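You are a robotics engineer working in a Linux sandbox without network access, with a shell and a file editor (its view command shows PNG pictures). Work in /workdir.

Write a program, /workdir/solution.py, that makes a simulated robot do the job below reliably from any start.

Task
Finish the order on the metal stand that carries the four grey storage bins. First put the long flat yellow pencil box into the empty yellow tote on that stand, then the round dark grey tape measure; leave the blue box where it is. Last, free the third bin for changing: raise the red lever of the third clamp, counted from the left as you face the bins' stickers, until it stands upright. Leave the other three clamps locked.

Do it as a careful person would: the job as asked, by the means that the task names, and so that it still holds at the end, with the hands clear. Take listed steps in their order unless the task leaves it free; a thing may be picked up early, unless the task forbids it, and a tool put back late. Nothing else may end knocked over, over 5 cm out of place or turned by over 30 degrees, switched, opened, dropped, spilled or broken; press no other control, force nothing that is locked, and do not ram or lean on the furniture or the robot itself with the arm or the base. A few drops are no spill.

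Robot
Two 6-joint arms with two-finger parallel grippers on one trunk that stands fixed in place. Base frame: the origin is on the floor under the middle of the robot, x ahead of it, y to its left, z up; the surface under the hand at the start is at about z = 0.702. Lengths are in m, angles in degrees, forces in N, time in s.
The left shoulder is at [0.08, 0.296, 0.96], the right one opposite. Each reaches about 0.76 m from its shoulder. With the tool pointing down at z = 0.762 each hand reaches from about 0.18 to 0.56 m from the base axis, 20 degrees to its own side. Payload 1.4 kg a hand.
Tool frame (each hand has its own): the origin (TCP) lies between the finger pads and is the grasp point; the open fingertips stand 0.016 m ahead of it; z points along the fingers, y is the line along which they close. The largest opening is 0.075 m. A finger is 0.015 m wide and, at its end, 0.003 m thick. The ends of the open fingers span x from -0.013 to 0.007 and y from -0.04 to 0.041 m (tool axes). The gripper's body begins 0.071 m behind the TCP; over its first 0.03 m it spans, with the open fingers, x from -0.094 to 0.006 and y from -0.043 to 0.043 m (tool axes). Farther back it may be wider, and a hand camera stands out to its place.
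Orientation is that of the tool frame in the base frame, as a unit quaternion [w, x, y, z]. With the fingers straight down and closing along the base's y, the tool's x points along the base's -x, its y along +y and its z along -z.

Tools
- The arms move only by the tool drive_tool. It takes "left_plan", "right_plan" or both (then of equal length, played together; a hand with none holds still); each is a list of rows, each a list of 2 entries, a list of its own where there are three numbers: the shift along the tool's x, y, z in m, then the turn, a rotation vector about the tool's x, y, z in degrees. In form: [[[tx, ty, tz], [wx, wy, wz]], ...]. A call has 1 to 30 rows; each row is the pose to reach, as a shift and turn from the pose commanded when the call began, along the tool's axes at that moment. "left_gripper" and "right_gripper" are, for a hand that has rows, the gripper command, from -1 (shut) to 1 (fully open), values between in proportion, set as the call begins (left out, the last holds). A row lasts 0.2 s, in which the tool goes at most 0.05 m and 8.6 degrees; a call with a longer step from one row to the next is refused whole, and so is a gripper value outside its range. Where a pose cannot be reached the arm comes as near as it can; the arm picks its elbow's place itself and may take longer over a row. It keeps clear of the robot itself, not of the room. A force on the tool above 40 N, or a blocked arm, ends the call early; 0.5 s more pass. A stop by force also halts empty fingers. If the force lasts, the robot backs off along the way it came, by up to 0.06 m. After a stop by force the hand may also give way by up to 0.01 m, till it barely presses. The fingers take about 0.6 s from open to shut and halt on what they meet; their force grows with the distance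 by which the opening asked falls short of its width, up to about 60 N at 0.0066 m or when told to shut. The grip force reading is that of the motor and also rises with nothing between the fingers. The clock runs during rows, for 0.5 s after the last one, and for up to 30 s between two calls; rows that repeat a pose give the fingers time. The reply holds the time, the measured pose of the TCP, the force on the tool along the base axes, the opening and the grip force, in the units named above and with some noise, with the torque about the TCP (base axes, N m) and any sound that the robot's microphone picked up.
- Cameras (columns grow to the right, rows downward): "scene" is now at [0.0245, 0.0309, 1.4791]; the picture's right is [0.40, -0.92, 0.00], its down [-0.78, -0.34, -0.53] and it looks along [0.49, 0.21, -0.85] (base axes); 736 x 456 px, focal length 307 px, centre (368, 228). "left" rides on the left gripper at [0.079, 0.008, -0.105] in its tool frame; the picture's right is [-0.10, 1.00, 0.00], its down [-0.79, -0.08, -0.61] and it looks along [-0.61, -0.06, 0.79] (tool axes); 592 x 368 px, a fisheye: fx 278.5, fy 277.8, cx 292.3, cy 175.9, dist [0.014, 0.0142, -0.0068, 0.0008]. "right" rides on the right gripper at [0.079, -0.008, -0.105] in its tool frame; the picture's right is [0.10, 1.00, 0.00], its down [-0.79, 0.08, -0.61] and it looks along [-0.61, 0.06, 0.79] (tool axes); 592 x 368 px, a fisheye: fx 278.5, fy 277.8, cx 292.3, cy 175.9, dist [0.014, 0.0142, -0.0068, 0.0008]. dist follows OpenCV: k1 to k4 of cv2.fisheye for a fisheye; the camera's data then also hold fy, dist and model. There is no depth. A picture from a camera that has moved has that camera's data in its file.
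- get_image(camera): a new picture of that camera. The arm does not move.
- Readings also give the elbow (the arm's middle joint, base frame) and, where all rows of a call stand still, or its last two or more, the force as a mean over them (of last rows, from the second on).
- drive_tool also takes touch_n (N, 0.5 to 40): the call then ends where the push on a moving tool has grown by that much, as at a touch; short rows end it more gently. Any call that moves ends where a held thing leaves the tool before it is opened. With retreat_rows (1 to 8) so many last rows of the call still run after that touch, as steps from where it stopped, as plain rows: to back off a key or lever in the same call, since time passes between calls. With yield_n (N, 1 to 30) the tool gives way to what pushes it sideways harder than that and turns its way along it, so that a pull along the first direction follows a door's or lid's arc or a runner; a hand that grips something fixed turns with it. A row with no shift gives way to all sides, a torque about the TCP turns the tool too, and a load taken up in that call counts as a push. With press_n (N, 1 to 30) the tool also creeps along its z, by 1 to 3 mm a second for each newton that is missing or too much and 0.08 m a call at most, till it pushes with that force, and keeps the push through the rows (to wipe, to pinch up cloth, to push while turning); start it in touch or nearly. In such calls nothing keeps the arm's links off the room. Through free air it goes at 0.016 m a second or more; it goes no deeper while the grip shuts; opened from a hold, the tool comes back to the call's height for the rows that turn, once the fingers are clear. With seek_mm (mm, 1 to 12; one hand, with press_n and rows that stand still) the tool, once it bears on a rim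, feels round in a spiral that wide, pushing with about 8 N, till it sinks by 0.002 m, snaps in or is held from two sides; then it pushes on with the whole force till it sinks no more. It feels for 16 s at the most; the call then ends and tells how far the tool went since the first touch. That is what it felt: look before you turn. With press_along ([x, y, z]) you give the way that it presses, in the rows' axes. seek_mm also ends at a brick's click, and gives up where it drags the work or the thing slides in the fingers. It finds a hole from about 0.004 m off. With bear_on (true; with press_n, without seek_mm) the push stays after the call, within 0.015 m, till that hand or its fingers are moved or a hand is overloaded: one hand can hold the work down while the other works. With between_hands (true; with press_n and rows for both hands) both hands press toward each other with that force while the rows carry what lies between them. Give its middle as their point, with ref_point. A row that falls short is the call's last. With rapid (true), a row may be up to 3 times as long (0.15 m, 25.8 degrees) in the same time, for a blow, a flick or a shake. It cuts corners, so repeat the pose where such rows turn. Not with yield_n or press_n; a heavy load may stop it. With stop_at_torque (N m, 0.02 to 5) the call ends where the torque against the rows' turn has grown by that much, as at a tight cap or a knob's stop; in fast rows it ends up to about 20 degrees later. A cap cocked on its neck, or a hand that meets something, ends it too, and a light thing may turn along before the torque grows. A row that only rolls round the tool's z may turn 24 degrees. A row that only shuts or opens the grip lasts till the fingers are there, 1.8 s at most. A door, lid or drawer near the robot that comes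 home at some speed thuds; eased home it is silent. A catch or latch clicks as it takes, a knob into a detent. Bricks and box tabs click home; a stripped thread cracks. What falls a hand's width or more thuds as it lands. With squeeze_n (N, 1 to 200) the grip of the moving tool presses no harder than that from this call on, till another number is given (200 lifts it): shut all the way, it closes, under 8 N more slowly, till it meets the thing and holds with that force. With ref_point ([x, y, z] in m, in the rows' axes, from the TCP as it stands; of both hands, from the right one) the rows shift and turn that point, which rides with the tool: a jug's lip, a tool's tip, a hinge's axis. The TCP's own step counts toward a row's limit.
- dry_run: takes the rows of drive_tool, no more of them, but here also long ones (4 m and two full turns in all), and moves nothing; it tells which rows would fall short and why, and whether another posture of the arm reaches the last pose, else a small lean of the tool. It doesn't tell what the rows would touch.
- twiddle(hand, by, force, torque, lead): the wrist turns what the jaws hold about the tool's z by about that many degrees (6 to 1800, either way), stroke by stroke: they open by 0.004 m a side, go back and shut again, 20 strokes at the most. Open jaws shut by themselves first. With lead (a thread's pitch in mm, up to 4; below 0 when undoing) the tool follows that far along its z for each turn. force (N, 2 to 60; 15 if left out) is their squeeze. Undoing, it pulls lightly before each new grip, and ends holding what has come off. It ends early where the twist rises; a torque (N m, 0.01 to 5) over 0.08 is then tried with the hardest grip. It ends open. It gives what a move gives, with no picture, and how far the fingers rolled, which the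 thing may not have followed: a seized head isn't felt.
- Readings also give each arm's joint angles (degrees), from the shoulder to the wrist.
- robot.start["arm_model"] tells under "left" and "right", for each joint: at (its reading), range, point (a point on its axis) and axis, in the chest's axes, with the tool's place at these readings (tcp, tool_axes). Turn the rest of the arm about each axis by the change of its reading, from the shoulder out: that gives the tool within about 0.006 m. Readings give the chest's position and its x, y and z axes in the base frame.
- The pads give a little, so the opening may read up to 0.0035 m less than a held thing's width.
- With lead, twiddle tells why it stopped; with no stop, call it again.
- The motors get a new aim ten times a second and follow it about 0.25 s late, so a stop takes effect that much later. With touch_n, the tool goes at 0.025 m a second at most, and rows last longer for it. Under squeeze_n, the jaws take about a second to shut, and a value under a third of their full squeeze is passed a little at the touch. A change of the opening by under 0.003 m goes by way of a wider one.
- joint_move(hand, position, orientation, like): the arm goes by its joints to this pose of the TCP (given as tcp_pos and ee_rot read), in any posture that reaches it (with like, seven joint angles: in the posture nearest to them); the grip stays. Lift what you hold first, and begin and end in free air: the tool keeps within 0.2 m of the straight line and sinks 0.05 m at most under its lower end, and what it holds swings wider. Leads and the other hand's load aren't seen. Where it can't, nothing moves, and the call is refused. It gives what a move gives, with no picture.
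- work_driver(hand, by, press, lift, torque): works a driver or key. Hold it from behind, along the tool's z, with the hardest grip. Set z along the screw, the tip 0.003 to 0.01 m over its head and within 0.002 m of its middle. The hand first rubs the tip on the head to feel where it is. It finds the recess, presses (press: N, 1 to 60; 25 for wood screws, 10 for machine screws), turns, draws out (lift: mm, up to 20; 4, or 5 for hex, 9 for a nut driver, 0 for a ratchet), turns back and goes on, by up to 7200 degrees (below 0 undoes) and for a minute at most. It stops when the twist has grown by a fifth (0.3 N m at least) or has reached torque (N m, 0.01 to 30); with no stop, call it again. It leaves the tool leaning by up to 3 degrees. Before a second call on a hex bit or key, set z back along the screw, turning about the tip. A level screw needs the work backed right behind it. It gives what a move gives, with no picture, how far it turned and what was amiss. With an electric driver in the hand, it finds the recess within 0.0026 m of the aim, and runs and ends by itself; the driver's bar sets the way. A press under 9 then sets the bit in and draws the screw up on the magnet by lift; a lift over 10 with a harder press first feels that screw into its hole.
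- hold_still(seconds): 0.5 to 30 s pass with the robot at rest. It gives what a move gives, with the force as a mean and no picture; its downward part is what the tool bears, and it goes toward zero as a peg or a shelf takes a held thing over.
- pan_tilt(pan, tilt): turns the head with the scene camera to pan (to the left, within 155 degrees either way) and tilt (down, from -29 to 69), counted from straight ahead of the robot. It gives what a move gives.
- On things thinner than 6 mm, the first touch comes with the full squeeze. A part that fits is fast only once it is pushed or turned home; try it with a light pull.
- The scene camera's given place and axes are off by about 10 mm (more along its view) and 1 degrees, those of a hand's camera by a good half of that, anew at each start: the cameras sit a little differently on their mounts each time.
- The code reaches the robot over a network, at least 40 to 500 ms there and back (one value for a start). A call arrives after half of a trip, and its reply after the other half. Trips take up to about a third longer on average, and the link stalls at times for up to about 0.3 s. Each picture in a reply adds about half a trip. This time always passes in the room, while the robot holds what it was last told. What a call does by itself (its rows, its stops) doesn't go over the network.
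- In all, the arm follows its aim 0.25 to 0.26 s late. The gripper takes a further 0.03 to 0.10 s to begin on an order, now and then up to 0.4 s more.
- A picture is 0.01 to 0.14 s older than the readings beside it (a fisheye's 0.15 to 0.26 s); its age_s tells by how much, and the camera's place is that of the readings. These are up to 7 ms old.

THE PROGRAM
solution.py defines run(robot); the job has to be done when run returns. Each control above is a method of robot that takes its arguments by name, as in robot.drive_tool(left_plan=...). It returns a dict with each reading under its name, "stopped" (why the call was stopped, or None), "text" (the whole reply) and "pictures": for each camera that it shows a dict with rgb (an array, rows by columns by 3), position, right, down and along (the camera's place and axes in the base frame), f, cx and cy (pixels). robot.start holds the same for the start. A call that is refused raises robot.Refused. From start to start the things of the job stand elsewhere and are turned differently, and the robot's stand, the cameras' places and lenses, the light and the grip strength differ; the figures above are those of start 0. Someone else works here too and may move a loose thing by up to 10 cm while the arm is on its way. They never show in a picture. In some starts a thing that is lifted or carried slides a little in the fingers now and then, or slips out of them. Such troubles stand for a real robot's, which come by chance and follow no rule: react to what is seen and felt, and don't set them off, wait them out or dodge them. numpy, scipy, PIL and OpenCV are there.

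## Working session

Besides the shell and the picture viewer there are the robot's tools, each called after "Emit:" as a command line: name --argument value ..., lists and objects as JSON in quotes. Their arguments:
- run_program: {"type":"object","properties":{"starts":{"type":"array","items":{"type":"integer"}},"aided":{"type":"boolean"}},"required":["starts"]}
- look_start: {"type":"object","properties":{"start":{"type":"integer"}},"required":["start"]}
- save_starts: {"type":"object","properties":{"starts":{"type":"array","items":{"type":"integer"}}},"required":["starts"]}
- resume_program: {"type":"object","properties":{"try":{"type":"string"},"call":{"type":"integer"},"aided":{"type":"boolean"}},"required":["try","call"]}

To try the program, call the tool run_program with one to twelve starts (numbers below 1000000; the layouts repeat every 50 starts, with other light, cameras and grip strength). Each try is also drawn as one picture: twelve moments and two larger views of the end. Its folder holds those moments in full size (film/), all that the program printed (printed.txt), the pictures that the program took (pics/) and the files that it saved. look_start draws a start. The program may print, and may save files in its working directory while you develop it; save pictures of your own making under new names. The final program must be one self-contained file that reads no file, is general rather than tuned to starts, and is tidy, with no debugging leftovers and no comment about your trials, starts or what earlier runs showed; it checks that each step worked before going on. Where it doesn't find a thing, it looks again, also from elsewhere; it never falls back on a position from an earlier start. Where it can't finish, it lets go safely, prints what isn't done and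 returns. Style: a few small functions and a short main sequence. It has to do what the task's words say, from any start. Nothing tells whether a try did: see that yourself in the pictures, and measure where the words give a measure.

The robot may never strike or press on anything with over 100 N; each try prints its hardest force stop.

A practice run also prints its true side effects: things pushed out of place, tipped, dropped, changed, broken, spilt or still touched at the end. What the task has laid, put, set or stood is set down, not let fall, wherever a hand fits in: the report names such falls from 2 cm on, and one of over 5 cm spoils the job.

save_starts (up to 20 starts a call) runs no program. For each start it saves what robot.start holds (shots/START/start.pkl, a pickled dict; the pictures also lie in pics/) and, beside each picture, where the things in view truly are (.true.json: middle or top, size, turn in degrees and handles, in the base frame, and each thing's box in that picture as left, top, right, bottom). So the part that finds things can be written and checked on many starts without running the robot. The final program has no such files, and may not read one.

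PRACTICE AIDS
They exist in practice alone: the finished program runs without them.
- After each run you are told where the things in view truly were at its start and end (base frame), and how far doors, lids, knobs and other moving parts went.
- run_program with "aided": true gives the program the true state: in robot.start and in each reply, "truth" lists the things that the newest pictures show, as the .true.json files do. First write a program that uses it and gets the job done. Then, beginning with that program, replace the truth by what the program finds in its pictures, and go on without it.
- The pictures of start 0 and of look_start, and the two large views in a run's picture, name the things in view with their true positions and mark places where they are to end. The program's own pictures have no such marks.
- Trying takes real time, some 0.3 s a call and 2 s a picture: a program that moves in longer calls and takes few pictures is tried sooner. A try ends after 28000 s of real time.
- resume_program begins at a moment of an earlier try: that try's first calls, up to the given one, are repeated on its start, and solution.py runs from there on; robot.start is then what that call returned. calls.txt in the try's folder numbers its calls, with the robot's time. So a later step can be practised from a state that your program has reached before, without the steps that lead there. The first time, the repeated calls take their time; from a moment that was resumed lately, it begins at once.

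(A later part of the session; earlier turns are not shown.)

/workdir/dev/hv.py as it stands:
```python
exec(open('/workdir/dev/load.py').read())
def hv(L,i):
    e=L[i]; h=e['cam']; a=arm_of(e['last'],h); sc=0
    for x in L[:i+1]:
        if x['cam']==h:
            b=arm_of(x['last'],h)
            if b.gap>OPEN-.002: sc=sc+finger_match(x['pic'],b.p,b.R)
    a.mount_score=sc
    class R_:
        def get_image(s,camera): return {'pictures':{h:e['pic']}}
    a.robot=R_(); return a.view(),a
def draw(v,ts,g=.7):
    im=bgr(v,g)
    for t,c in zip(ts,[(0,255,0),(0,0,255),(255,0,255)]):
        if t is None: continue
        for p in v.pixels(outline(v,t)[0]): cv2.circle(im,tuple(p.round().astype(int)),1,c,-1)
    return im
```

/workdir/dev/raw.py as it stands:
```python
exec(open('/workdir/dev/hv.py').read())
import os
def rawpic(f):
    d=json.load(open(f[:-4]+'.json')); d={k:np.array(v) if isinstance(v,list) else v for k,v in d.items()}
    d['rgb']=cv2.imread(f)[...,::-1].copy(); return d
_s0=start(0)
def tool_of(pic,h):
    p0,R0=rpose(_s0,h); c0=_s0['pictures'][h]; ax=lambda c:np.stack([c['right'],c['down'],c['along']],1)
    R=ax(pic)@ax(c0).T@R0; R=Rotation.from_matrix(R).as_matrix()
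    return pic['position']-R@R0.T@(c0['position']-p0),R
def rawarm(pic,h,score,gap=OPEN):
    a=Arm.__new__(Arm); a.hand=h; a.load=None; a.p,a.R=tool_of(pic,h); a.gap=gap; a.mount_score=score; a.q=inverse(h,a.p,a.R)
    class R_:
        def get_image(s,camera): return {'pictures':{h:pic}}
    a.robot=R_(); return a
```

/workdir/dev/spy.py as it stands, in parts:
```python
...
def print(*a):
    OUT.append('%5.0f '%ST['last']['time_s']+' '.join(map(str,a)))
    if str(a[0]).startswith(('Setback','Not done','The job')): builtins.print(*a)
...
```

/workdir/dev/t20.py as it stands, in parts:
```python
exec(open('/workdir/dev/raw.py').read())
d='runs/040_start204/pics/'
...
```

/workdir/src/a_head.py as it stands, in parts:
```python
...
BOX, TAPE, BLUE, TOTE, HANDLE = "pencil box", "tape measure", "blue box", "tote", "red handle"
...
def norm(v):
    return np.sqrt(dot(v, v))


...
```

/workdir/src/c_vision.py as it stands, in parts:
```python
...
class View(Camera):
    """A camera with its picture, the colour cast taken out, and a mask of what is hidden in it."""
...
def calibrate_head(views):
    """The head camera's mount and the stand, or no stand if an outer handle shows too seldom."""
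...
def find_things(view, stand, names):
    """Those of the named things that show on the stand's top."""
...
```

View /tmp/a.png

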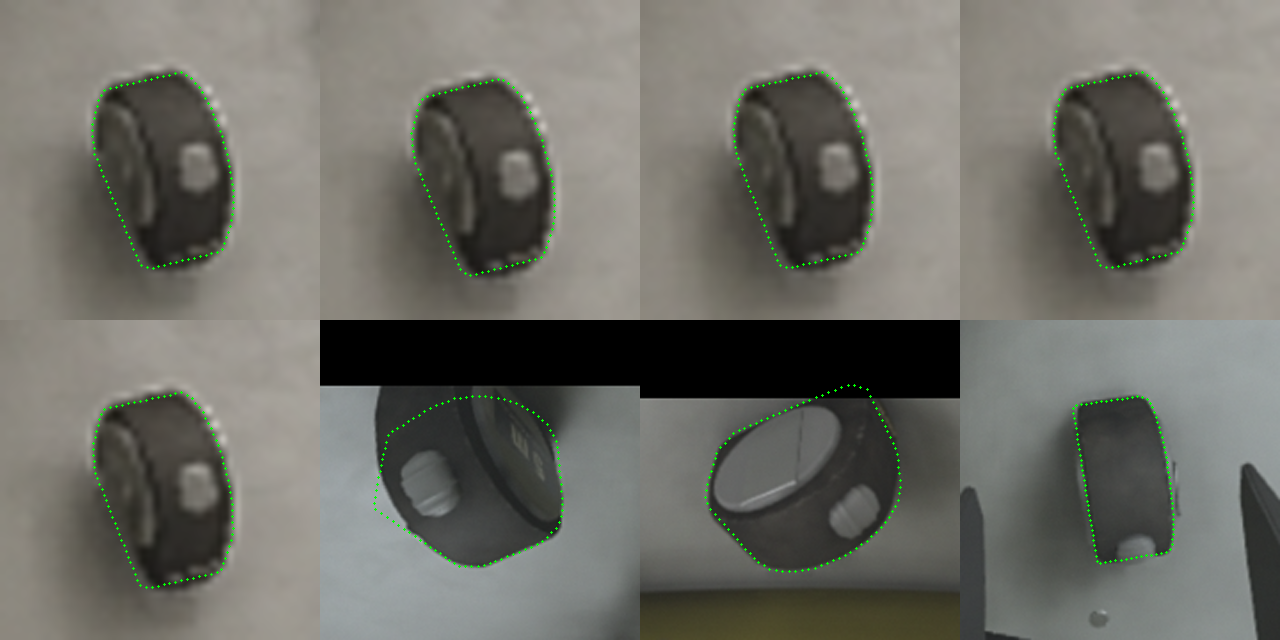

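Emit:
run_program --starts '[240,241,242,243,244,245,246,247,248,249]'

```text
start 240: the program ran to its end; ended at 223 s after 158 calls; force stops 0; side effects: none; picture: runs/041_start240/film.png
truly, at the start (base frame, m): pencil box middle [0.575, -0.305, 0.714], turned 91.0 degrees; spare tote middle [0.475, 0.128, 0.822], turned 88.0 degrees; tape measure middle [0.464, -0.172, 0.735], turned 2.0 degrees; third clamp lever middle [0.64, -0.072, 0.743], turned to -0.0 degrees (shut 0.0, open 100.0); stationery box middle [0.47, -0.435, 0.724], turned -90.0 degrees; second clamp lever middle [0.64, 0.404, 0.743], turned to -0.0 degrees (shut 0.0, open 100.0); fourth clamp lever middle [0.64, -0.556, 0.743], turned to -0.0 degrees (shut 0.0, open 100.0); third clamp plunger middle [0.747, -0.072, 0.73], slid to 0.0004 (shut -0.001, open 0.024)
truly, at the end (base frame, m): pencil box middle [0.494, 0.099, 0.718], turned 18.0 degrees; spare tote middle [0.475, 0.128, 0.822], turned 88.0 degrees; tape measure middle [0.394, 0.181, 0.739], turned 149.0 degrees; third clamp lever middle [0.723, -0.072, 0.787], turned to 99.2 degrees (shut 0.0, open 100.0)
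truly, parts that move: third clamp lever turns from 0 (shut) to 100 (open) degrees: -0 at the start, -0 to 99.2 on the way, 99.2 at the end; second clamp lever turns from 0 (shut) to 100 (open) degrees: -0 at the start, -0 to -0 on the way, -0 at the end; fourth clamp lever turns from 0 (shut) to 100 (open) degrees: -0 at the start, -0 to -0 on the way, -0 at the end; third clamp plunger slides from -1 (shut) to 24 (open) mm: 0.4 at the start, 0.4 to 21.7 on the way, 21.7 at the end; fourth clamp plunger slides from -1 (shut) to 24 (open) mm: 0.4 at the start, 0.4 to 0.4 on the way, 0.4 at the end; third clamp tip slides from 0 (shut) to 5 (open) mm: 2 at the start, -0 to 2 on the way, -0 at the end; fourth clamp tip slides from 0 (shut) to 5 (open) mm: 2 at the start, 2 to 2 on the way, 2 at the end; second clamp plunger slides from -1 (shut) to 24 (open) mm: 0.4 at the start, 0.4 to 0.4 on the way, 0.4 at the end
The job is done.

start 241: the program ran to its end; ended at 204 s after 121 calls; force stops 0; side effects: none; picture: runs/041_start241/film.png
truly, at the start (base frame, m): pencil box middle [0.397, -0.218, 0.714], turned -156.0 degrees; spare tote middle [0.471, 0.105, 0.822], turned -81.0 degrees; tape measure middle [0.377, -0.101, 0.735], turned 58.0 degrees; third clamp lever middle [0.59, -0.072, 0.743], turned to -0.0 degrees (shut 0.0, open 100.0); stationery box middle [0.372, -0.37, 0.724], turned -90.0 degrees; second clamp lever middle [0.59, 0.404, 0.743], turned to -0.0 degrees (shut 0.0, open 100.0); fourth clamp lever middle [0.59, -0.556, 0.743], turned to -0.0 degrees (shut 0.0, open 100.0); second clamp plunger middle [0.697, 0.404, 0.73], slid to 0.0004 (shut -0.001, open 0.024); second clamp tip middle [0.741, 0.404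, 0.73], slid to 0.002 (shut 0.0, open 0.005); third clamp plunger middle [0.697, -0.072, 0.73], slid to 0.0004 (shut -0.001, open 0.024); fourth clamp plunger middle [0.697, -0.556, 0.73], slid to 0.0004 (shut -0.001, open 0.024); third clamp tip middle [0.741, -0.072, 0.73], slid to 0.002 (shut 0.0, open 0.005)
truly, at the end (base frame, m): pencil box middle [0.488, 0.124, 0.718], turned 175.0 degrees; spare tote middle [0.471, 0.105, 0.822], turned -81.0 degrees; tape measure middle [0.397, 0.062, 0.739], turned -154.0 degrees; third clamp lever middle [0.673, -0.072, 0.787], turned to 99.2 degrees (shut 0.0, open 100.0)
truly, parts that move: third clamp lever turns from 0 (shut) to 100 (open) degrees: -0 at the start, -0 to 99.2 on the way, 99.2 at the end; second clamp lever turns from 0 (shut) to 100 (open) degrees: -0 at the start, -0 to -0 on the way, -0 at the end; fourth clamp lever turns from 0 (shut) to 100 (open) degrees: -0 at the start, -0 to -0 on the way, -0 at the end; second clamp plunger slides from -1 (shut) to 24 (open) mm: 0.4 at the start, 0.4 to 0.4 on the way, 0.4 at the end; second clamp tip slides from 0 (shut) to 5 (open) mm: 2 at the start, 2 to 2 on the way, 2 at the end; third clamp plunger slides from -1 (shut) to 24 (open) mm: 0.4 at the start, 0.4 to 21.7 on the way, 21.7 at the end; fourth clamp plunger slides from -1 (shut) to 24 (open) mm: 0.4 at the start, 0.4 to 0.4 on the way, 0.4 at the end; third clamp tip slides from 0 (shut) to 5 (open) mm: 2 at the start, -0 to 2.1 on the way, -0 at the end
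The job is done.

start 242: the program ran to its end; ended at 302 s after 173 calls; force stops 0; side effects: none; picture: runs/041_start242/film.png
truly, at the start (base frame, m): pencil box middle [0.503, -0.191, 0.714], turned 88.0 degrees; spare tote middle [0.475, 0.168, 0.822], turned -180.0 degrees; tape measure middle [0.368, -0.212, 0.735], turned -64.0 degrees; third clamp lever middle [0.64, -0.122, 0.743], turned to -0.0 degrees (shut 0.0, open 100.0); stationery box middle [0.425, -0.42, 0.724], turned -90.0 degrees; fourth clamp lever middle [0.64, -0.606, 0.743], turned to -0.0 degrees (shut 0.0, open 100.0); third clamp plunger middle [0.747, -0.122, 0.73], slid to 0.0004 (shut -0.001, open 0.024)
truly, at the end (base frame, m): pencil box middle [0.472, 0.152, 0.718], turned -76.0 degrees; spare tote middle [0.475, 0.168, 0.822], turned -180.0 degrees; tape measure middle [0.521, 0.269, 0.739], turned 58.0 degrees; third clamp lever middle [0.723, -0.122, 0.787], turned to 99.2 degrees (shut 0.0, open 100.0)
truly, parts that move: third clamp lever turns from 0 (shut) to 100 (open) degrees: -0 at the start, -0 to 99.2 on the way, 99.2 at the end; fourth clamp lever turns from 0 (shut) to 100 (open) degrees: -0 at the start, -0 to -0 on the way, -0 at the end; third clamp plunger slides from -1 (shut) to 24 (open) mm: 0.4 at the start, 0.4 to 21.8 on the way, 21.8 at the end; third clamp tip slides from 0 (shut) to 5 (open) mm: 2 at the start, -0 to 2.1 on the way, -0 at the end
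The job is done.

start 243: the program ran to its end; ended at 234 s after 149 calls; force stops 0; side effects: none; picture: runs/041_start243/film.png
truly, at the start (base frame, m): pencil box middle [0.44, -0.257, 0.714], turned -157.0 degrees; spare tote middle [0.544, 0.211, 0.822], turned 71.0 degrees; tape measure middle [0.386, -0.105, 0.735], turned 124.0 degrees; third clamp lever middle [0.64, -0.122, 0.743], turned to -0.0 degrees (shut 0.0, open 100.0); stationery box middle [0.408, -0.42, 0.724], turned -90.0 degrees; second clamp lever middle [0.64, 0.354, 0.743], turned to -0.0 degrees (shut 0.0, open 100.0); fourth clamp lever middle [0.64, -0.606, 0.743], turned to -0.0 degrees (shut 0.0, open 100.0); third clamp plunger middle [0.747, -0.122, 0.73], slid to 0.0004 (shut -0.001, open 0.024)
truly, at the end (base frame, m): pencil box middle [0.556, 0.186, 0.718], turned 171.0 degrees; spare tote middle [0.544, 0.211, 0.822], turned 71.0 degrees; tape measure middle [0.551, 0.253, 0.739], turned 156.0 degrees; third clamp lever middle [0.723, -0.122, 0.787], turned to 99.3 degrees (shut 0.0, open 100.0); stationery box middle [0.408, -0.42, 0.724], turned -90.0 degrees
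truly, parts that move: third clamp lever turns from 0 (shut) to 100 (open) degrees: -0 at the start, -0 to 99.3 on the way, 99.3 at the end; second clamp lever turns from 0 (shut) to 100 (open) degrees: -0 at the start, -0 to -0 on the way, -0 at the end; fourth clamp lever turns from 0 (shut) to 100 (open) degrees: -0 at the start, -0 to -0 on the way, -0 at the end; third clamp plunger slides from -1 (shut) to 24 (open) mm: 0.4 at the start, 0.4 to 21.8 on the way, 21.8 at the end; third clamp tip slides from 0 (shut) to 5 (open) mm: 2 at the start, -0 to 2 on the way, -0 at the end
The job is done.

start 244: the program ran to its end; ended at 338 s after 176 calls; force stops 0; side effects: none; picture: runs/041_start244/film.png
truly, at the start (base frame, m): pencil box middle [0.349, -0.465, 0.714], turned 109.0 degrees; spare tote middle [0.556, -0.099, 0.822], turned -23.0 degrees; tape measure middle [0.3, -0.245, 0.735], turned 76.0 degrees; third clamp lever middle [0.436, -0.468, 0.743], turned to -0.0 degrees (shut 0.0, open 100.0); stationery box middle [0.167, -0.498, 0.724], turned -135.0 degrees; third clamp plunger middle [0.512, -0.544, 0.73], slid to 0.0004 (shut -0.001, open 0.024); third clamp tip middle [0.544, -0.575, 0.73], slid to 0.002 (shut 0.0, open 0.005)
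truly, at the end (base frame, m): spare tote middle [0.556, -0.099, 0.822], turned -23.0 degrees; tape measure middle [0.567, -0.175, 0.739], turned -67.0 degrees; third clamp lever middle [0.495, -0.527, 0.787], turned to 99.2 degrees (shut 0.0, open 100.0); fourth clamp lever middle [0.095, -0.81, 0.743], turned to -0.0 degrees (shut 0.0, open 100.0); stationery box middle [0.167, -0.498, 0.724], turned -135.0 degrees
truly, parts that move: third clamp lever turns from 0 (shut) to 100 (open) degrees: -0 at the start, -0 to 99.2 on the way, 99.2 at the end; third clamp plunger slides from -1 (shut) to 24 (open) mm: 0.4 at the start, 0.3 to 21.8 on the way, 21.8 at the end; third clamp tip slides from 0 (shut) to 5 (open) mm: 2 at the start, -0 to 2.1 on the way, -0 at the end; fourth clamp lever turns from 0 (shut) to 100 (open) degrees: -0 at the start, -0 to -0 on the way, -0 at the end; fourth clamp plunger slides from -1 (shut) to 24 (open) mm: 0.4 at the start, 0.4 to 0.4 on the way, 0.4 at the end; fourth clamp tip slides from 0 (shut) to 5 (open) mm: 2 at the start, 2 to 2 on the way, 2 at the end
Setback: the pencil box slipped out of the fingers
The job is done.

start 245: the program ran to its end; ended at 229 s after 135 calls; force stops 0; side effects: none; picture: runs/041_start245/film.png
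truly, at the start (base frame, m): pencil box middle [0.347, -0.3, 0.714], turned -16.0 degrees; spare tote middle [0.491, 0.13, 0.822], turned 8.0 degrees; tape measure middle [0.353, -0.122, 0.735], turned -82.0 degrees; third clamp lever middle [0.59, -0.122, 0.743], turned to -0.0 degrees (shut 0.0, open 100.0); stationery box middle [0.379, -0.42, 0.724], turned -90.0 degrees; second clamp lever middle [0.59, 0.354, 0.743], turned to -0.0 degrees (shut 0.0, open 100.0); second clamp plunger middle [0.697, 0.354, 0.73], slid to 0.0004 (shut -0.001, open 0.024); third clamp plunger middle [0.697, -0.122, 0.73], slid to 0.0004 (shut -0.001, open 0.024); second clamp tip middle [0.741, 0.354, 0.73], slid to 0.002 (shut 0.0, open 0.005); fourth clamp lever middle [0.59, -0.606, 0.743], turned to -0.0 degrees (shut 0.0, open 100.0); third clamp tip middle [0.741, -0.122, 0.73], slid to 0.002 (shut 0.0, open 0.005)
truly, at the end (base frame, m): pencil box middle [0.482, 0.073, 0.718], turned -66.0 degrees; spare tote middle [0.491, 0.13, 0.822], turned 8.0 degrees; tape measure middle [0.514, 0.211, 0.739], turned 69.0 degrees; third clamp lever middle [0.673, -0.122, 0.787], turned to 99.2 degrees (shut 0.0, open 100.0); stationery box middle [0.379, -0.42, 0.724], turned -90.0 degrees
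truly, parts that move: third clamp lever turns from 0 (shut) to 100 (open) degrees: -0 at the start, -0 to 99.2 on the way, 99.2 at the end; second clamp lever turns from 0 (shut) to 100 (open) degrees: -0 at the start, -0 to -0 on the way, -0 at the end; second clamp plunger slides from -1 (shut) to 24 (open) mm: 0.4 at the start, 0.4 to 0.4 on the way, 0.4 at the end; third clamp plunger slides from -1 (shut) to 24 (open) mm: 0.4 at the start, 0.3 to 21.8 on the way, 21.8 at the end; second clamp tip slides from 0 (shut) to 5 (open) mm: 2 at the start, 2 to 2 on the way, 2 at the end; fourth clamp lever turns from 0 (shut) to 100 (open) degrees: -0 at the start, -0 to -0 on the way, -0 at the end; third clamp tip slides from 0 (shut) to 5 (open) mm: 2 at the start, -0 to 2.1 on the way, -0 at the end
Setback: the pencil box slipped out of the fingers
The job is done.

start 246: the program ran to its end; ended at 221 s after 119 calls; force stops 0; side effects: none; picture: runs/041_start246/film.png
truly, at the start (base frame, m): pencil box middle [0.383, -0.164, 0.714], turned 6.0 degrees; spare tote middle [0.501, 0.243, 0.822], turned -109.0 degrees; tape measure middle [0.31, 0.021, 0.735], turned 168.0 degrees; third clamp lever middle [0.59, -0.072, 0.743], turned to -0.0 degrees (shut 0.0, open 100.0); stationery box middle [0.42, -0.333, 0.724], turned -90.0 degrees; fourth clamp lever middle [0.59, -0.556, 0.743], turned to -0.0 degrees (shut 0.0, open 100.0); third clamp plunger middle [0.697, -0.072, 0.73], slid to 0.0004 (shut -0.001, open 0.024); fourth clamp plunger middle [0.697, -0.556, 0.73], slid to 0.0004 (shut -0.001, open 0.024); third clamp tip middle [0.741, -0.072, 0.73], slid to 0.002 (shut 0.0, open 0.005)
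truly, at the end (base frame, m): pencil box middle [0.521, 0.22, 0.718], turned -5.0 degrees; spare tote middle [0.501, 0.243, 0.822], turned -109.0 degrees; tape measure middle [0.44, 0.294, 0.739], turned 143.0 degrees; third clamp lever middle [0.673, -0.072, 0.787], turned to 99.2 degrees (shut 0.0, open 100.0)
truly, parts that move: third clamp lever turns from 0 (shut) to 100 (open) degrees: -0 at the start, -0 to 99.2 on the way, 99.2 at the end; fourth clamp lever turns from 0 (shut) to 100 (open) degrees: -0 at the start, -0 to -0 on the way, -0 at the end; third clamp plunger slides from -1 (shut) to 24 (open) mm: 0.4 at the start, 0.3 to 21.8 on the way, 21.8 at the end; fourth clamp plunger slides from -1 (shut) to 24 (open) mm: 0.4 at the start, 0.4 to 0.4 on the way, 0.4 at the end; third clamp tip slides from 0 (shut) to 5 (open) mm: 2 at the start, 0 to 2.1 on the way, -0 at the end
The job is done.

start 247: the program ran to its end; ended at 350 s after 233 calls; force stops 0; side effects: none; picture: runs/041_start247/film.png
truly, at the start (base frame, m): pencil box middle [0.611, -0.267, 0.714], turned 174.0 degrees; spare tote middle [0.51, 0.21, 0.822], turned 179.0 degrees; tape measure middle [0.525, -0.152, 0.735], turned -102.0 degrees; third clamp lever middle [0.69, -0.022, 0.743], turned to -0.0 degrees (shut 0.0, open 100.0); stationery box middle [0.52, -0.395, 0.724], turned -90.0 degrees
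truly, at the end (base frame, m): pencil box middle [0.491, 0.185, 0.718], turned -74.0 degrees; spare tote middle [0.51, 0.21, 0.822], turned 179.0 degrees; tape measure middle [0.537, 0.28, 0.739], turned -121.0 degrees; third clamp lever middle [0.773, -0.022, 0.788], turned to 99.1 degrees (shut 0.0, open 100.0)
truly, parts that move: third clamp lever turns from 0 (shut) to 100 (open) degrees: -0 at the start, -0 to 99.1 on the way, 99.1 at the end; fourth clamp lever turns from 0 (shut) to 100 (open) degrees: -0 at the start, -0 to -0 on the way, -0 at the end; fourth clamp plunger slides from -1 (shut) to 24 (open) mm: 0.4 at the start, 0.4 to 0.4 on the way, 0.4 at the end; third clamp plunger slides from -1 (shut) to 24 (open) mm: 0.4 at the start, 0.4 to 21.7 on the way, 21.7 at the end; fourth clamp tip slides from 0 (shut) to 5 (open) mm: 2 at the start, 2 to 2 on the way, 2 at the end; third clamp tip slides from 0 (shut) to 5 (open) mm: 2 at the start, -0 to 2 on the way, -0 at the end
Setback: the tape measure slipped out of the fingers
Setback: the tape measure slipped out of the fingers
The job is done.

start 248: the program ran to its end; ended at 169 s after 113 calls; force stops 0; side effects: none; picture: runs/041_start248/film.png
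truly, at the start (base frame, m): pencil box middle [0.411, -0.367, 0.714], turned -175.0 degrees; spare tote middle [0.448, 0.081, 0.822], turned -32.0 degrees; tape measure middle [0.395, -0.245, 0.735], turned 156.0 degrees; third clamp lever middle [0.59, -0.072, 0.743], turned to -0.0 degrees (shut 0.0, open 100.0); stationery box middle [0.42, -0.471, 0.724], turned -90.0 degrees; second clamp lever middle [0.59, 0.404, 0.743], turned to -0.0 degrees (shut 0.0, open 100.0); fourth clamp lever middle [0.59, -0.556, 0.743], turned to -0.0 degrees (shut 0.0, open 100.0); second clamp plunger middle [0.697, 0.404, 0.73], slid to 0.0004 (shut -0.001, open 0.024); second clamp tip middle [0.741, 0.404, 0.73], slid to 0.002 (shut 0.0, open 0.005); third clamp tip middle [0.741, -0.072, 0.73], slid to 0.002 (shut 0.0, open 0.005)
truly, at the end (base frame, m): pencil box middle [0.484, 0.089, 0.718], turned -105.0 degrees; spare tote middle [0.448, 0.081, 0.822], turned -32.0 degrees; tape measure middle [0.44, -0.032, 0.739], turned -60.0 degrees; third clamp lever middle [0.673, -0.072, 0.787], turned to 99.2 degrees (shut 0.0, open 100.0); stationery box middle [0.42, -0.471, 0.724], turned -90.0 degrees
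truly, parts that move: third clamp lever turns from 0 (shut) to 100 (open) degrees: -0 at the start, -0 to 99.2 on the way, 99.2 at the end; second clamp lever turns from 0 (shut) to 100 (open) degrees: -0 at the start, -0 to -0 on the way, -0 at the end; fourth clamp lever turns from 0 (shut) to 100 (open) degrees: -0 at the start, -0 to -0 on the way, -0 at the end; second clamp plunger slides from -1 (shut) to 24 (open) mm: 0.4 at the start, 0.4 to 0.4 on the way, 0.4 at the end; second clamp tip slides from 0 (shut) to 5 (open) mm: 2 at the start, 2 to 2 on the way, 2 at the end; third clamp tip slides from 0 (shut) to 5 (open) mm: 2 at the start, -0 to 2 on the way, -0 at the end; fourth clamp plunger slides from -1 (shut) to 24 (open) mm: 0.4 at the start, 0.4 to 0.4 on the way, 0.4 at the end; fourth clamp tip slides from 0 (shut) to 5 (open) mm: 2 at the start, 2 to 2 on the way, 2 at the end
The job is done.

start 249: the program ran to its end; ended at 188 s after 115 calls; force stops 0; side effects: none; picture: runs/041_start249/film.png
truly, at the start (base frame, m): pencil box middle [0.38, -0.262, 0.714], turned 87.0 degrees; spare tote middle [0.427, 0.097, 0.822], turned -154.0 degrees; tape measure middle [0.467, -0.224, 0.735], turned 168.0 degrees; third clamp lever middle [0.59, -0.072, 0.743], turned to -0.0 degrees (shut 0.0, open 100.0); stationery box middle [0.42, -0.458, 0.724], turned -90.0 degrees; fourth clamp lever middle [0.59, -0.556, 0.743], turned to -0.0 degrees (shut 0.0, open 100.0); fourth clamp plunger middle [0.697, -0.556, 0.73], slid to 0.0004 (shut -0.001, open 0.024); third clamp tip middle [0.741, -0.072, 0.73], slid to 0.002 (shut 0.0, open 0.005)
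truly, at the end (base frame, m): pencil box middle [0.449, 0.078, 0.718], turned 130.0 degrees; spare tote middle [0.427, 0.097, 0.822], turned -154.0 degrees; tape measure middle [0.398, 0.037, 0.739], turned 135.0 degrees; third clamp lever middle [0.673, -0.072, 0.787], turned to 99.2 degrees (shut 0.0, open 100.0); stationery box middle [0.42, -0.458, 0.724], turned -90.0 degrees
truly, parts that move: third clamp lever turns from 0 (shut) to 100 (open) degrees: -0 at the start, -0 to 99.2 on the way, 99.2 at the end; fourth clamp lever turns from 0 (shut) to 100 (open) degrees: -0 at the start, -0 to -0 on the way, -0 at the end; fourth clamp plunger slides from -1 (shut) to 24 (open) mm: 0.4 at the start, 0.4 to 0.4 on the way, 0.4 at the end; third clamp tip slides from 0 (shut) to 5 (open) mm: 2 at the start, -0 to 2.1 on the way, -0 at the end; second clamp lever turns from 0 (shut) to 100 (open) degrees: -0 at the start, -0 to -0 on the way, -0 at the end; second clamp plunger slides from -1 (shut) to 24 (open) mm: 0.4 at the start, 0.4 to 0.4 on the way, 0.4 at the end; fourth clamp tip slides from 0 (shut) to 5 (open) mm: 2 at the start, 2 to 2 on the way, 2 at the end; third clamp plunger slides from -1 (shut) to 24 (open) mm: 0.4 at the start, 0.4 to 21.7 on the way, 21.7 at the end
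Setback: the pencil box slipped out of the fingers
The job is done.
```

```bash
cd /workdir && python - <<'EOF'
import glob,cv2,numpy as np
fs=sorted(glob.glob('runs/041_start244/pics/*_right.png')); print(fs[-4:])
cv2.imwrite('/tmp/a.png',np.hstack([cv2.imread(f) for f in (fs[-3],fs[-1])]))
EOF
```

```text
['runs/041_start244/pics/146_right.png', 'runs/041_start244/pics/173_right.png', 'runs/041_start244/pics/188_right.png', 'runs/041_start244/pics/198_right.png']
```

View /tmp/a.png

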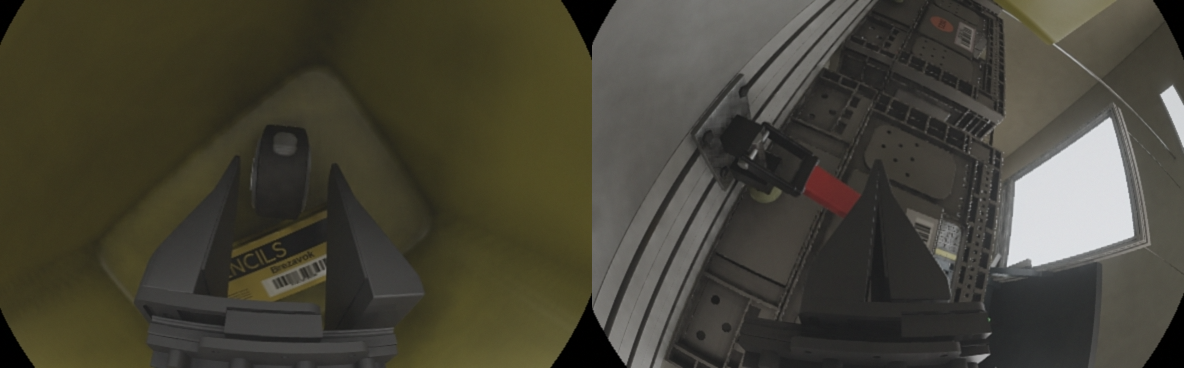

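Emit:
run_program --starts '[210,211,212,213,214,215,216,217,218,219]'

```text
start 210: the program ran to its end; ended at 277 s after 158 calls; force stops 0; side effects: none; picture: runs/042_start210/film.png
truly, at the start (base frame, m): pencil box middle [0.494, -0.314, 0.714], turned 23.0 degrees; spare tote middle [0.562, 0.13, 0.822], turned -13.0 degrees; tape measure middle [0.447, -0.157, 0.735], turned -14.0 degrees; third clamp lever middle [0.64, -0.072, 0.743], turned to -0.0 degrees (shut 0.0, open 100.0); stationery box middle [0.47, -0.464, 0.724], turned -90.0 degrees; second clamp lever middle [0.64, 0.404, 0.743], turned to -0.0 degrees (shut 0.0, open 100.0); fourth clamp lever middle [0.64, -0.556, 0.743], turned to -0.0 degrees (shut 0.0, open 100.0)
truly, at the end (base frame, m): pencil box middle [0.588, 0.102, 0.718], turned 95.0 degrees; spare tote middle [0.563, 0.131, 0.822], turned -12.0 degrees; tape measure middle [0.517, 0.072, 0.739], turned -100.0 degrees; third clamp lever middle [0.723, -0.072, 0.787], turned to 99.5 degrees (shut 0.0, open 100.0); stationery box middle [0.47, -0.464, 0.724], turned -90.0 degrees
truly, parts that move: third clamp lever turns from 0 (shut) to 100 (open) degrees: -0 at the start, -0 to 99.5 on the way, 99.5 at the end; second clamp lever turns from 0 (shut) to 100 (open) degrees: -0 at the start, -0 to -0 on the way, -0 at the end; fourth clamp lever turns from 0 (shut) to 100 (open) degrees: -0 at the start, -0 to -0 on the way, -0 at the end; fourth clamp plunger slides from -1 (shut) to 24 (open) mm: 0.4 at the start, 0.4 to 0.4 on the way, 0.4 at the end; fourth clamp tip slides from 0 (shut) to 5 (open) mm: 2 at the start, 2 to 2 on the way, 2 at the end; third clamp plunger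 slides from -1 (shut) to 24 (open) mm: 0.4 at the start, 0.3 to 21.9 on the way, 21.9 at the end; third clamp tip slides from 0 (shut) to 5 (open) mm: 2 at the start, -0 to 2.1 on the way, -0 at the end; second clamp plunger slides from -1 (shut) to 24 (open) mm: 0.4 at the start, 0.4 to 0.4 on the way, 0.4 at the end
The job is done.

start 211: the program ran to its end; ended at 347 s after 209 calls; force stops 0; side effects: none; picture: runs/042_start211/film.png
truly, at the start (base frame, m): pencil box middle [0.557, -0.208, 0.714], turned -96.0 degrees; spare tote middle [0.551, 0.175, 0.822], turned 54.0 degrees; tape measure middle [0.447, -0.138, 0.735], turned 167.0 degrees; third clamp lever middle [0.64, -0.072, 0.743], turned to -0.0 degrees (shut 0.0, open 100.0); stationery box middle [0.555, -0.37, 0.724], turned -90.0 degrees; fourth clamp lever middle [0.64, -0.556, 0.743], turned to -0.0 degrees (shut 0.0, open 100.0); second clamp lever middle [0.64, 0.404, 0.743], turned to -0.0 degrees (shut 0.0, open 100.0); third clamp plunger middle [0.747, -0.072, 0.73], slid to 0.0004 (shut -0.001, open 0.024)
truly, at the end (base frame, m): pencil box middle [0.561, 0.144, 0.718], turned -18.0 degrees; spare tote middle [0.551, 0.175, 0.822], turned 54.0 degrees; tape measure middle [0.506, 0.254, 0.739], turned -77.0 degrees; third clamp lever middle [0.723, -0.072, 0.787], turned to 99.2 degrees (shut 0.0, open 100.0)
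truly, parts that move: third clamp lever turns from 0 (shut) to 100 (open) degrees: -0 at the start, -0 to 99.2 on the way, 99.2 at the end; fourth clamp lever turns from 0 (shut) to 100 (open) degrees: -0 at the start, -0 to -0 on the way, -0 at the end; second clamp lever turns from 0 (shut) to 100 (open) degrees: -0 at the start, -0 to -0 on the way, -0 at the end; third clamp plunger slides from -1 (shut) to 24 (open) mm: 0.4 at the start, 0.4 to 21.7 on the way, 21.7 at the end; third clamp tip slides from 0 (shut) to 5 (open) mm: 2 at the start, -0 to 2 on the way, -0 at the end; fourth clamp plunger slides from -1 (shut) to 24 (open) mm: 0.4 at the start, 0.4 to 0.4 on the way, 0.4 at the end; fourth clamp tip slides from 0 (shut) to 5 (open) mm: 2 at the start, 2 to 2 on the way, 2 at the end
The job is done.

start 212: the program ran to its end; ended at 394 s after 222 calls; force stops 0; side effects: none; picture: runs/042_start212/film.png
truly, at the start (base frame, m): pencil box middle [0.549, -0.241, 0.714], turned -156.0 degrees; spare tote middle [0.533, 0.21, 0.822], turned 163.0 degrees; tape measure middle [0.469, -0.112, 0.735], turned 72.0 degrees; third clamp lever middle [0.69, -0.072, 0.743], turned to -0.0 degrees (shut 0.0, open 100.0); stationery box middle [0.47, -0.37, 0.724], turned -90.0 degrees; fourth clamp lever middle [0.69, -0.556, 0.743], turned to -0.0 degrees (shut 0.0, open 100.0)
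truly, at the end (base frame, m): pencil box middle [0.55, 0.225, 0.718], turned -123.0 degrees; spare tote middle [0.533, 0.21, 0.822], turned 163.0 degrees; tape measure middle [0.511, 0.294, 0.739], turned -93.0 degrees; third clamp lever middle [0.773, -0.072, 0.787], turned to 99.3 degrees (shut 0.0, open 100.0)
truly, parts that move: third clamp lever turns from 0 (shut) to 100 (open) degrees: -0 at the start, -0 to 99.3 on the way, 99.3 at the end; fourth clamp lever turns from 0 (shut) to 100 (open) degrees: -0 at the start, -0 to -0 on the way, -0 at the end; third clamp tip slides from 0 (shut) to 5 (open) mm: 2 at the start, -0 to 2.1 on the way, -0 at the end; third clamp plunger slides from -1 (shut) to 24 (open) mm: 0.4 at the start, 0.4 to 21.8 on the way, 21.8 at the end; fourth clamp plunger slides from -1 (shut) to 24 (open) mm: 0.4 at the start, 0.4 to 0.4 on the way, 0.4 at the end; fourth clamp tip slides from 0 (shut) to 5 (open) mm: 2 at the start, 2 to 2 on the way, 2 at the end
The job is done.

start 213: the program ran to its end; ended at 312 s after 164 calls; force stops 0; side effects: none; picture: runs/042_start213/film.png
truly, at the start (base frame, m): pencil box middle [0.524, -0.172, 0.714], turned -162.0 degrees; spare tote middle [0.527, 0.299, 0.822], turned 57.0 degrees; tape measure middle [0.394, -0.057, 0.735], turned -70.0 degrees; third clamp lever middle [0.64, -0.072, 0.743], turned to -0.0 degrees (shut 0.0, open 100.0); stationery box middle [0.47, -0.315, 0.724], turned -90.0 degrees; second clamp tip middle [0.791, 0.404, 0.73], slid to 0.002 (shut 0.0, open 0.005); fourth clamp lever middle [0.64, -0.556, 0.743], turned to -0.0 degrees (shut 0.0, open 100.0); third clamp plunger middle [0.747, -0.072, 0.73],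 slid to 0.0004 (shut -0.001, open 0.024)
truly, at the end (base frame, m): pencil box middle [0.549, 0.299, 0.718], turned -51.0 degrees; spare tote middle [0.527, 0.299, 0.822], turned 57.0 degrees; tape measure middle [0.483, 0.272, 0.739], turned -36.0 degrees; third clamp lever middle [0.723, -0.072, 0.787], turned to 99.2 degrees (shut 0.0, open 100.0)
truly, parts that move: third clamp lever turns from 0 (shut) to 100 (open) degrees: -0 at the start, -0 to 99.2 on the way, 99.2 at the end; second clamp tip slides from 0 (shut) to 5 (open) mm: 2 at the start, 2 to 2 on the way, 2 at the end; fourth clamp lever turns from 0 (shut) to 100 (open) degrees: -0 at the start, -0 to -0 on the way, -0 at the end; third clamp plunger slides from -1 (shut) to 24 (open) mm: 0.4 at the start, 0.4 to 21.7 on the way, 21.7 at the end; third clamp tip slides from 0 (shut) to 5 (open) mm: 2 at the start, -0 to 2 on the way, -0 at the end; fourth clamp plunger slides from -1 (shut) to 24 (open) mm: 0.4 at the start, 0.4 to 0.4 on the way, 0.4 at the end; second clamp lever turns from 0 (shut) to 100 (open) degrees: -0 at the start, -0 to -0 on the way, -0 at the end; second clamp plunger slides from -1 (shut) to 24 (open) mm: 0.4 at the start, 0.4 to 0.4 on the way, 0.4 at the end
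The job is done.

start 214: the program ran to its end; ended at 290 s after 178 calls; force stops 0; side effects: none; picture: runs/042_start214/film.png
truly, at the start (base frame, m): pencil box middle [0.58, -0.236, 0.714], turned -102.0 degrees; spare tote middle [0.473, 0.222, 0.822], turned 26.0 degrees; tape measure middle [0.366, -0.082, 0.735], turned -166.0 degrees; third clamp lever middle [0.64, -0.022, 0.743], turned to -0.0 degrees (shut 0.0, open 100.0); stationery box middle [0.47, -0.404, 0.724], turned -90.0 degrees; fourth clamp lever middle [0.64, -0.506, 0.743], turned to -0.0 degrees (shut 0.0, open 100.0)
truly, at the end (base frame, m): pencil box middle [0.472, 0.194, 0.718], turned -52.0 degrees; spare tote middle [0.473, 0.222, 0.822], turned 26.0 degrees; tape measure middle [0.477, 0.305, 0.739], turned -97.0 degrees; third clamp lever middle [0.723, -0.022, 0.788], turned to 99.1 degrees (shut 0.0, open 100.0)
truly, parts that move: third clamp lever turns from 0 (shut) to 100 (open) degrees: -0 at the start, -0 to 99.1 on the way, 99.1 at the end; fourth clamp lever turns from 0 (shut) to 100 (open) degrees: -0 at the start, -0 to -0 on the way, -0 at the end; second clamp lever turns from 0 (shut) to 100 (open) degrees: -0 at the start, -0 to -0 on the way, -0 at the end; second clamp plunger slides from -1 (shut) to 24 (open) mm: 0.4 at the start, 0.4 to 0.4 on the way, 0.4 at the end; second clamp tip slides from 0 (shut) to 5 (open) mm: 2 at the start, 2 to 2 on the way, 2 at the end; fourth clamp plunger slides from -1 (shut) to 24 (open) mm: 0.4 at the start, 0.4 to 0.4 on the way, 0.4 at the end; third clamp plunger slides from -1 (shut) to 24 (open) mm: 0.4 at the start, 0.4 to 21.7 on the way, 21.7 at the end; third clamp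 tip slides from 0 (shut) to 5 (open) mm: 2 at the start, -0 to 2 on the way, -0 at the end
The job is done.

start 215: the program ran to its end; ended at 903 s after 623 calls; force stops 0; side effects: none; picture: runs/042_start215/film.png
truly, at the start (base frame, m): pencil box middle [0.443, -0.25, 0.714], turned -110.0 degrees; spare tote middle [0.514, 0.226, 0.822], turned -107.0 degrees; tape measure middle [0.503, -0.08, 0.735], turned -171.0 degrees; third clamp lever middle [0.64, -0.072, 0.743], turned to -0.0 degrees (shut 0.0, open 100.0); stationery box middle [0.555, -0.37, 0.724], turned -90.0 degrees; fourth clamp lever middle [0.64, -0.556, 0.743], turned to -0.0 degrees (shut 0.0, open 100.0); third clamp plunger middle [0.747, -0.072, 0.73], slid to 0.0004 (shut -0.001, open 0.024)
truly, at the end (base frame, m): pencil box middle [0.526, 0.199, 0.718], turned 179.0 degrees; spare tote middle [0.514, 0.226, 0.822], turned -107.0 degrees; tape measure middle [0.45, 0.291, 0.722], turned -77.0 degrees; third clamp lever middle [0.723, -0.072, 0.787], turned to 99.3 degrees (shut 0.0, open 100.0)
truly, parts that move: third clamp lever turns from 0 (shut) to 100 (open) degrees: -0 at the start, -0 to 99.3 on the way, 99.3 at the end; fourth clamp lever turns from 0 (shut) to 100 (open) degrees: -0 at the start, -0 to -0 on the way, -0 at the end; third clamp plunger slides from -1 (shut) to 24 (open) mm: 0.4 at the start, 0.4 to 21.8 on the way, 21.8 at the end; third clamp tip slides from 0 (shut) to 5 (open) mm: 2 at the start, -0 to 2.1 on the way, -0 at the end; fourth clamp plunger slides from -1 (shut) to 24 (open) mm: 0.4 at the start, 0.4 to 0.4 on the way, 0.4 at the end
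Setback: the tape measure slipped out of the fingers
Setback: the tape measure does not lie as it was seen
The job is done.

start 216: the program ran to its end; ended at 312 s after 190 calls; force stops 0; side effects: none; picture: runs/042_start216/film.png
truly, at the start (base frame, m): pencil box middle [0.631, -0.158, 0.714], turned -80.0 degrees; spare tote middle [0.627, 0.17, 0.822], turned -175.0 degrees; tape measure middle [0.499, -0.264, 0.735], turned 125.0 degrees; third clamp lever middle [0.69, -0.022, 0.743], turned to -0.0 degrees (shut 0.0, open 100.0); stationery box middle [0.52, -0.395, 0.724], turned -90.0 degrees; fourth clamp lever middle [0.69, -0.506, 0.743], turned to -0.0 degrees (shut 0.0, open 100.0); second clamp lever middle [0.69, 0.454, 0.743], turned to -0.0 degrees (shut 0.0, open 100.0)
truly, at the end (base frame, m): pencil box middle [0.616, 0.204, 0.718], turned -53.0 degrees; spare tote middle [0.627, 0.17, 0.822], turned -175.0 degrees; tape measure middle [0.605, 0.12, 0.739], turned -68.0 degrees; third clamp lever middle [0.773, -0.022, 0.787], turned to 99.2 degrees (shut 0.0, open 100.0)
truly, parts that move: third clamp lever turns from 0 (shut) to 100 (open) degrees: -0 at the start, -0 to 99.2 on the way, 99.2 at the end; fourth clamp lever turns from 0 (shut) to 100 (open) degrees: -0 at the start, -0 to -0 on the way, -0 at the end; second clamp lever turns from 0 (shut) to 100 (open) degrees: -0 at the start, -0 to -0 on the way, -0 at the end; third clamp plunger slides from -1 (shut) to 24 (open) mm: 0.4 at the start, 0.3 to 21.8 on the way, 21.8 at the end; third clamp tip slides from 0 (shut) to 5 (open) mm: 2 at the start, -0 to 2.1 on the way, -0 at the end; fourth clamp plunger slides from -1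 (shut) to 24 (open) mm: 0.4 at the start, 0.4 to 0.4 on the way, 0.4 at the end; fourth clamp tip slides from 0 (shut) to 5 (open) mm: 2 at the start, 2 to 2 on the way, 2 at the end
The job is done.

start 217: the program ran to its end; ended at 279 s after 188 calls; force stops 0; side effects: none; picture: runs/042_start217/film.png
truly, at the start (base frame, m): pencil box middle [0.511, -0.154, 0.714], turned -33.0 degrees; spare tote middle [0.533, 0.183, 0.822], turned 35.0 degrees; tape measure middle [0.343, -0.134, 0.735], turned -74.0 degrees; third clamp lever middle [0.64, -0.122, 0.743], turned to -0.0 degrees (shut 0.0, open 100.0); stationery box middle [0.434, -0.42, 0.724], turned -90.0 degrees; second clamp lever middle [0.64, 0.354, 0.743], turned to -0.0 degrees (shut 0.0, open 100.0); fourth clamp lever middle [0.64, -0.606, 0.743], turned to -0.0 degrees (shut 0.0, open 100.0); third clamp plunger middle [0.747, -0.122, 0.73], slid to 0.0004 (shut -0.001, open 0.024)
truly, at the end (base frame, m): pencil box middle [0.535, 0.151, 0.718], turned -45.0 degrees; spare tote middle [0.533, 0.183, 0.822], turned 35.0 degrees; tape measure middle [0.528, 0.268, 0.739], turned -89.0 degrees; third clamp lever middle [0.723, -0.122, 0.787], turned to 99.3 degrees (shut 0.0, open 100.0)
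truly, parts that move: third clamp lever turns from 0 (shut) to 100 (open) degrees: -0 at the start, -0 to 99.3 on the way, 99.3 at the end; second clamp lever turns from 0 (shut) to 100 (open) degrees: -0 at the start, -0 to -0 on the way, -0 at the end; fourth clamp lever turns from 0 (shut) to 100 (open) degrees: -0 at the start, -0 to -0 on the way, -0 at the end; third clamp plunger slides from -1 (shut) to 24 (open) mm: 0.4 at the start, 0.4 to 21.8 on the way, 21.8 at the end; third clamp tip slides from 0 (shut) to 5 (open) mm: 2 at the start, -0 to 2 on the way, -0 at the end
The job is done.

start 218: the program ran to its end; ended at 318 s after 182 calls; force stops 0; side effects: none; picture: runs/042_start218/film.png
truly, at the start (base frame, m): pencil box middle [0.474, -0.362, 0.714], turned 175.0 degrees; spare tote middle [0.53, 0.176, 0.822], turned 157.0 degrees; tape measure middle [0.5, -0.246, 0.735], turned -132.0 degrees; third clamp lever middle [0.69, -0.122, 0.743], turned to -0.0 degrees (shut 0.0, open 100.0); stationery box middle [0.52, -0.473, 0.724], turned -90.0 degrees; fourth clamp lever middle [0.69, -0.606, 0.743], turned to -0.0 degrees (shut 0.0, open 100.0)
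truly, at the end (base frame, m): pencil box middle [0.524, 0.193, 0.718], turned -125.0 degrees; spare tote middle [0.53, 0.176, 0.822], turned 157.0 degrees; tape measure middle [0.549, 0.097, 0.739], turned 101.0 degrees; third clamp lever middle [0.773, -0.122, 0.788], turned to 99.1 degrees (shut 0.0, open 100.0)
truly, parts that move: third clamp lever turns from 0 (shut) to 100 (open) degrees: -0 at the start, -0 to 99.1 on the way, 99.1 at the end; fourth clamp lever turns from 0 (shut) to 100 (open) degrees: -0 at the start, -0 to -0 on the way, -0 at the end; fourth clamp plunger slides from -1 (shut) to 24 (open) mm: 0.4 at the start, 0.4 to 0.4 on the way, 0.4 at the end; third clamp plunger slides from -1 (shut) to 24 (open) mm: 0.4 at the start, 0.4 to 21.7 on the way, 21.7 at the end; third clamp tip slides from 0 (shut) to 5 (open) mm: 2 at the start, -0 to 2.1 on the way, -0 at the end
The job is done.

start 219: the program ran to its end; ended at 501 s after 301 calls; force stops 0; side effects: none; picture: runs/042_start219/film.png
truly, at the start (base frame, m): pencil box middle [0.461, -0.089, 0.714], turned -122.0 degrees; spare tote middle [0.589, 0.165, 0.822], turned 93.0 degrees; tape measure middle [0.625, -0.027, 0.735], turned 138.0 degrees; third clamp lever middle [0.69, -0.072, 0.743], turned to -0.0 degrees (shut 0.0, open 100.0); stationery box middle [0.52, -0.279, 0.724], turned -90.0 degrees; second clamp lever middle [0.69, 0.404, 0.743], turned to -0.0 degrees (shut 0.0, open 100.0); second clamp plunger middle [0.797, 0.404, 0.73], slid to 0.0004 (shut -0.001, open 0.024); second clamp tip middle [0.841, 0.404, 0.73], slid to 0.002 (shut 0.0, open 0.005); fourth clamp lever middle [0.69, -0.556, 0.743], turned to -0.0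 degrees (shut 0.0, open 100.0)
truly, at the end (base frame, m): pencil box middle [0.57, 0.162, 0.718], turned 153.0 degrees; spare tote middle [0.589, 0.165, 0.822], turned 93.0 degrees; tape measure middle [0.489, 0.113, 0.722], turned 63.0 degrees; third clamp lever middle [0.773, -0.072, 0.787], turned to 99.2 degrees (shut 0.0, open 100.0)
truly, parts that move: third clamp lever turns from 0 (shut) to 100 (open) degrees: -0 at the start, -0 to 99.2 on the way, 99.2 at the end; second clamp lever turns from 0 (shut) to 100 (open) degrees: -0 at the start, -0 to -0 on the way, -0 at the end; second clamp plunger slides from -1 (shut) to 24 (open) mm: 0.4 at the start, 0.4 to 0.4 on the way, 0.4 at the end; second clamp tip slides from 0 (shut) to 5 (open) mm: 2 at the start, 2 to 2 on the way, 2 at the end; fourth clamp lever turns from 0 (shut) to 100 (open) degrees: -0 at the start, -0 to -0 on the way, -0 at the end; third clamp tip slides from 0 (shut) to 5 (open) mm: 2 at the start, -0 to 2.1 on the way, -0 at the end; third clamp plunger slides from -1 (shut) to 24 (open) mm: 0.4 at the start, 0.3 to 21.8 on the way, 21.8 at the end
Setback: the fingers did not get round the pencil box
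Setback: the tape measure slipped out of the fingers
Setback: the tape measure does not lie as it was seen
Setback: the tape measure slipped out of the fingers
Setback: the fingers did not get round the tape measure
Setback: the tape measure does not show where it was set down
The job is done.
```

```bash
cd /workdir && cat > dev/t21.py <<'EOF'
exec(open('/workdir/dev/raw.py').read())
import sys,glob
d=sys.argv[1]+'/pics/'
fs=sorted(glob.glob(d+'*_scene.png'))
views=[View(rawpic(f)) for f in fs[1:7]]
m,stand=calibrate_head(views)
last=None; ims=[]
for f in fs[7:]:
    v=View(rawpic(f),m); ts=find_things(v,stand,[TOTE,BLUE,TAPE]); t=ts.get(TAPE)
    if t and t.share>0.55 and (last is None or norm(t.p-last.p)>0.008):
        last=t
        print(f[-13:],t.p.round(3),np.degrees(t.yaw).round(),t.tipped,round(t.share,2))
        im=cv2.imread(f)[150:330,250:570]; cv2.putText(im,f[-13:-10],(4,14),0,.5,(255,255,255)); ims.append(im)
        pickle.dump((stand.p,stand.yaw,{k:(x.p,x.R,x.half) for k,x in ts.items()}),open('/tmp/sc_%s.pkl'%f[-13:-10],'wb'))
ims=ims[:20]
while len(ims)%4: ims.append(0*ims[0])
cv2.imwrite('/tmp/a.png',np.vstack([np.hstack(ims[i:i+4]) for i in range(0,len(ims),4)]))
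print(' '.join(f.split('/')[-1][:5] for f in sorted(glob.glob(d+'*t.png'))))
EOF
python dev/t21.py runs/042_start215
```

```text
020_scene.png [ 0.501 -0.08   0.735] 8.0 False 0.78
143_scene.png [ 0.465 -0.073  0.736] 18.0 False 0.83
535_scene.png [ 0.58  -0.127  0.735] -10.0 False 0.64
543_scene.png [ 0.493 -0.106  0.718] -142.0 True 1.07
580_scene.png [ 0.465 -0.075  0.718] -160.0 True 1.02
598_scene.png [ 0.41  -0.094  0.718] -158.0 True 1.01
621_scene.png [ 0.378 -0.192  0.736] -44.0 False 0.68
000_l 000_r 024_r 027_r 053_r 064_l 066_l 097_l 112_r 114_r 138_r 148_r 151_r 179_r 188_r 194_r 217_r 227_r 230_r 256_r 266_r 268_r 295_r 305_r 307_r 328_r 338_r 341_r 363_r 372_r 374_r 401_r 410_r 412_r 440_r 449_r 452_r 477_r 486_r 490_r 515_r 525_l 527_l 548_r 552_r 576_r 586_l 591_l 604_l 609_l 636_l 649_r 657_r
```

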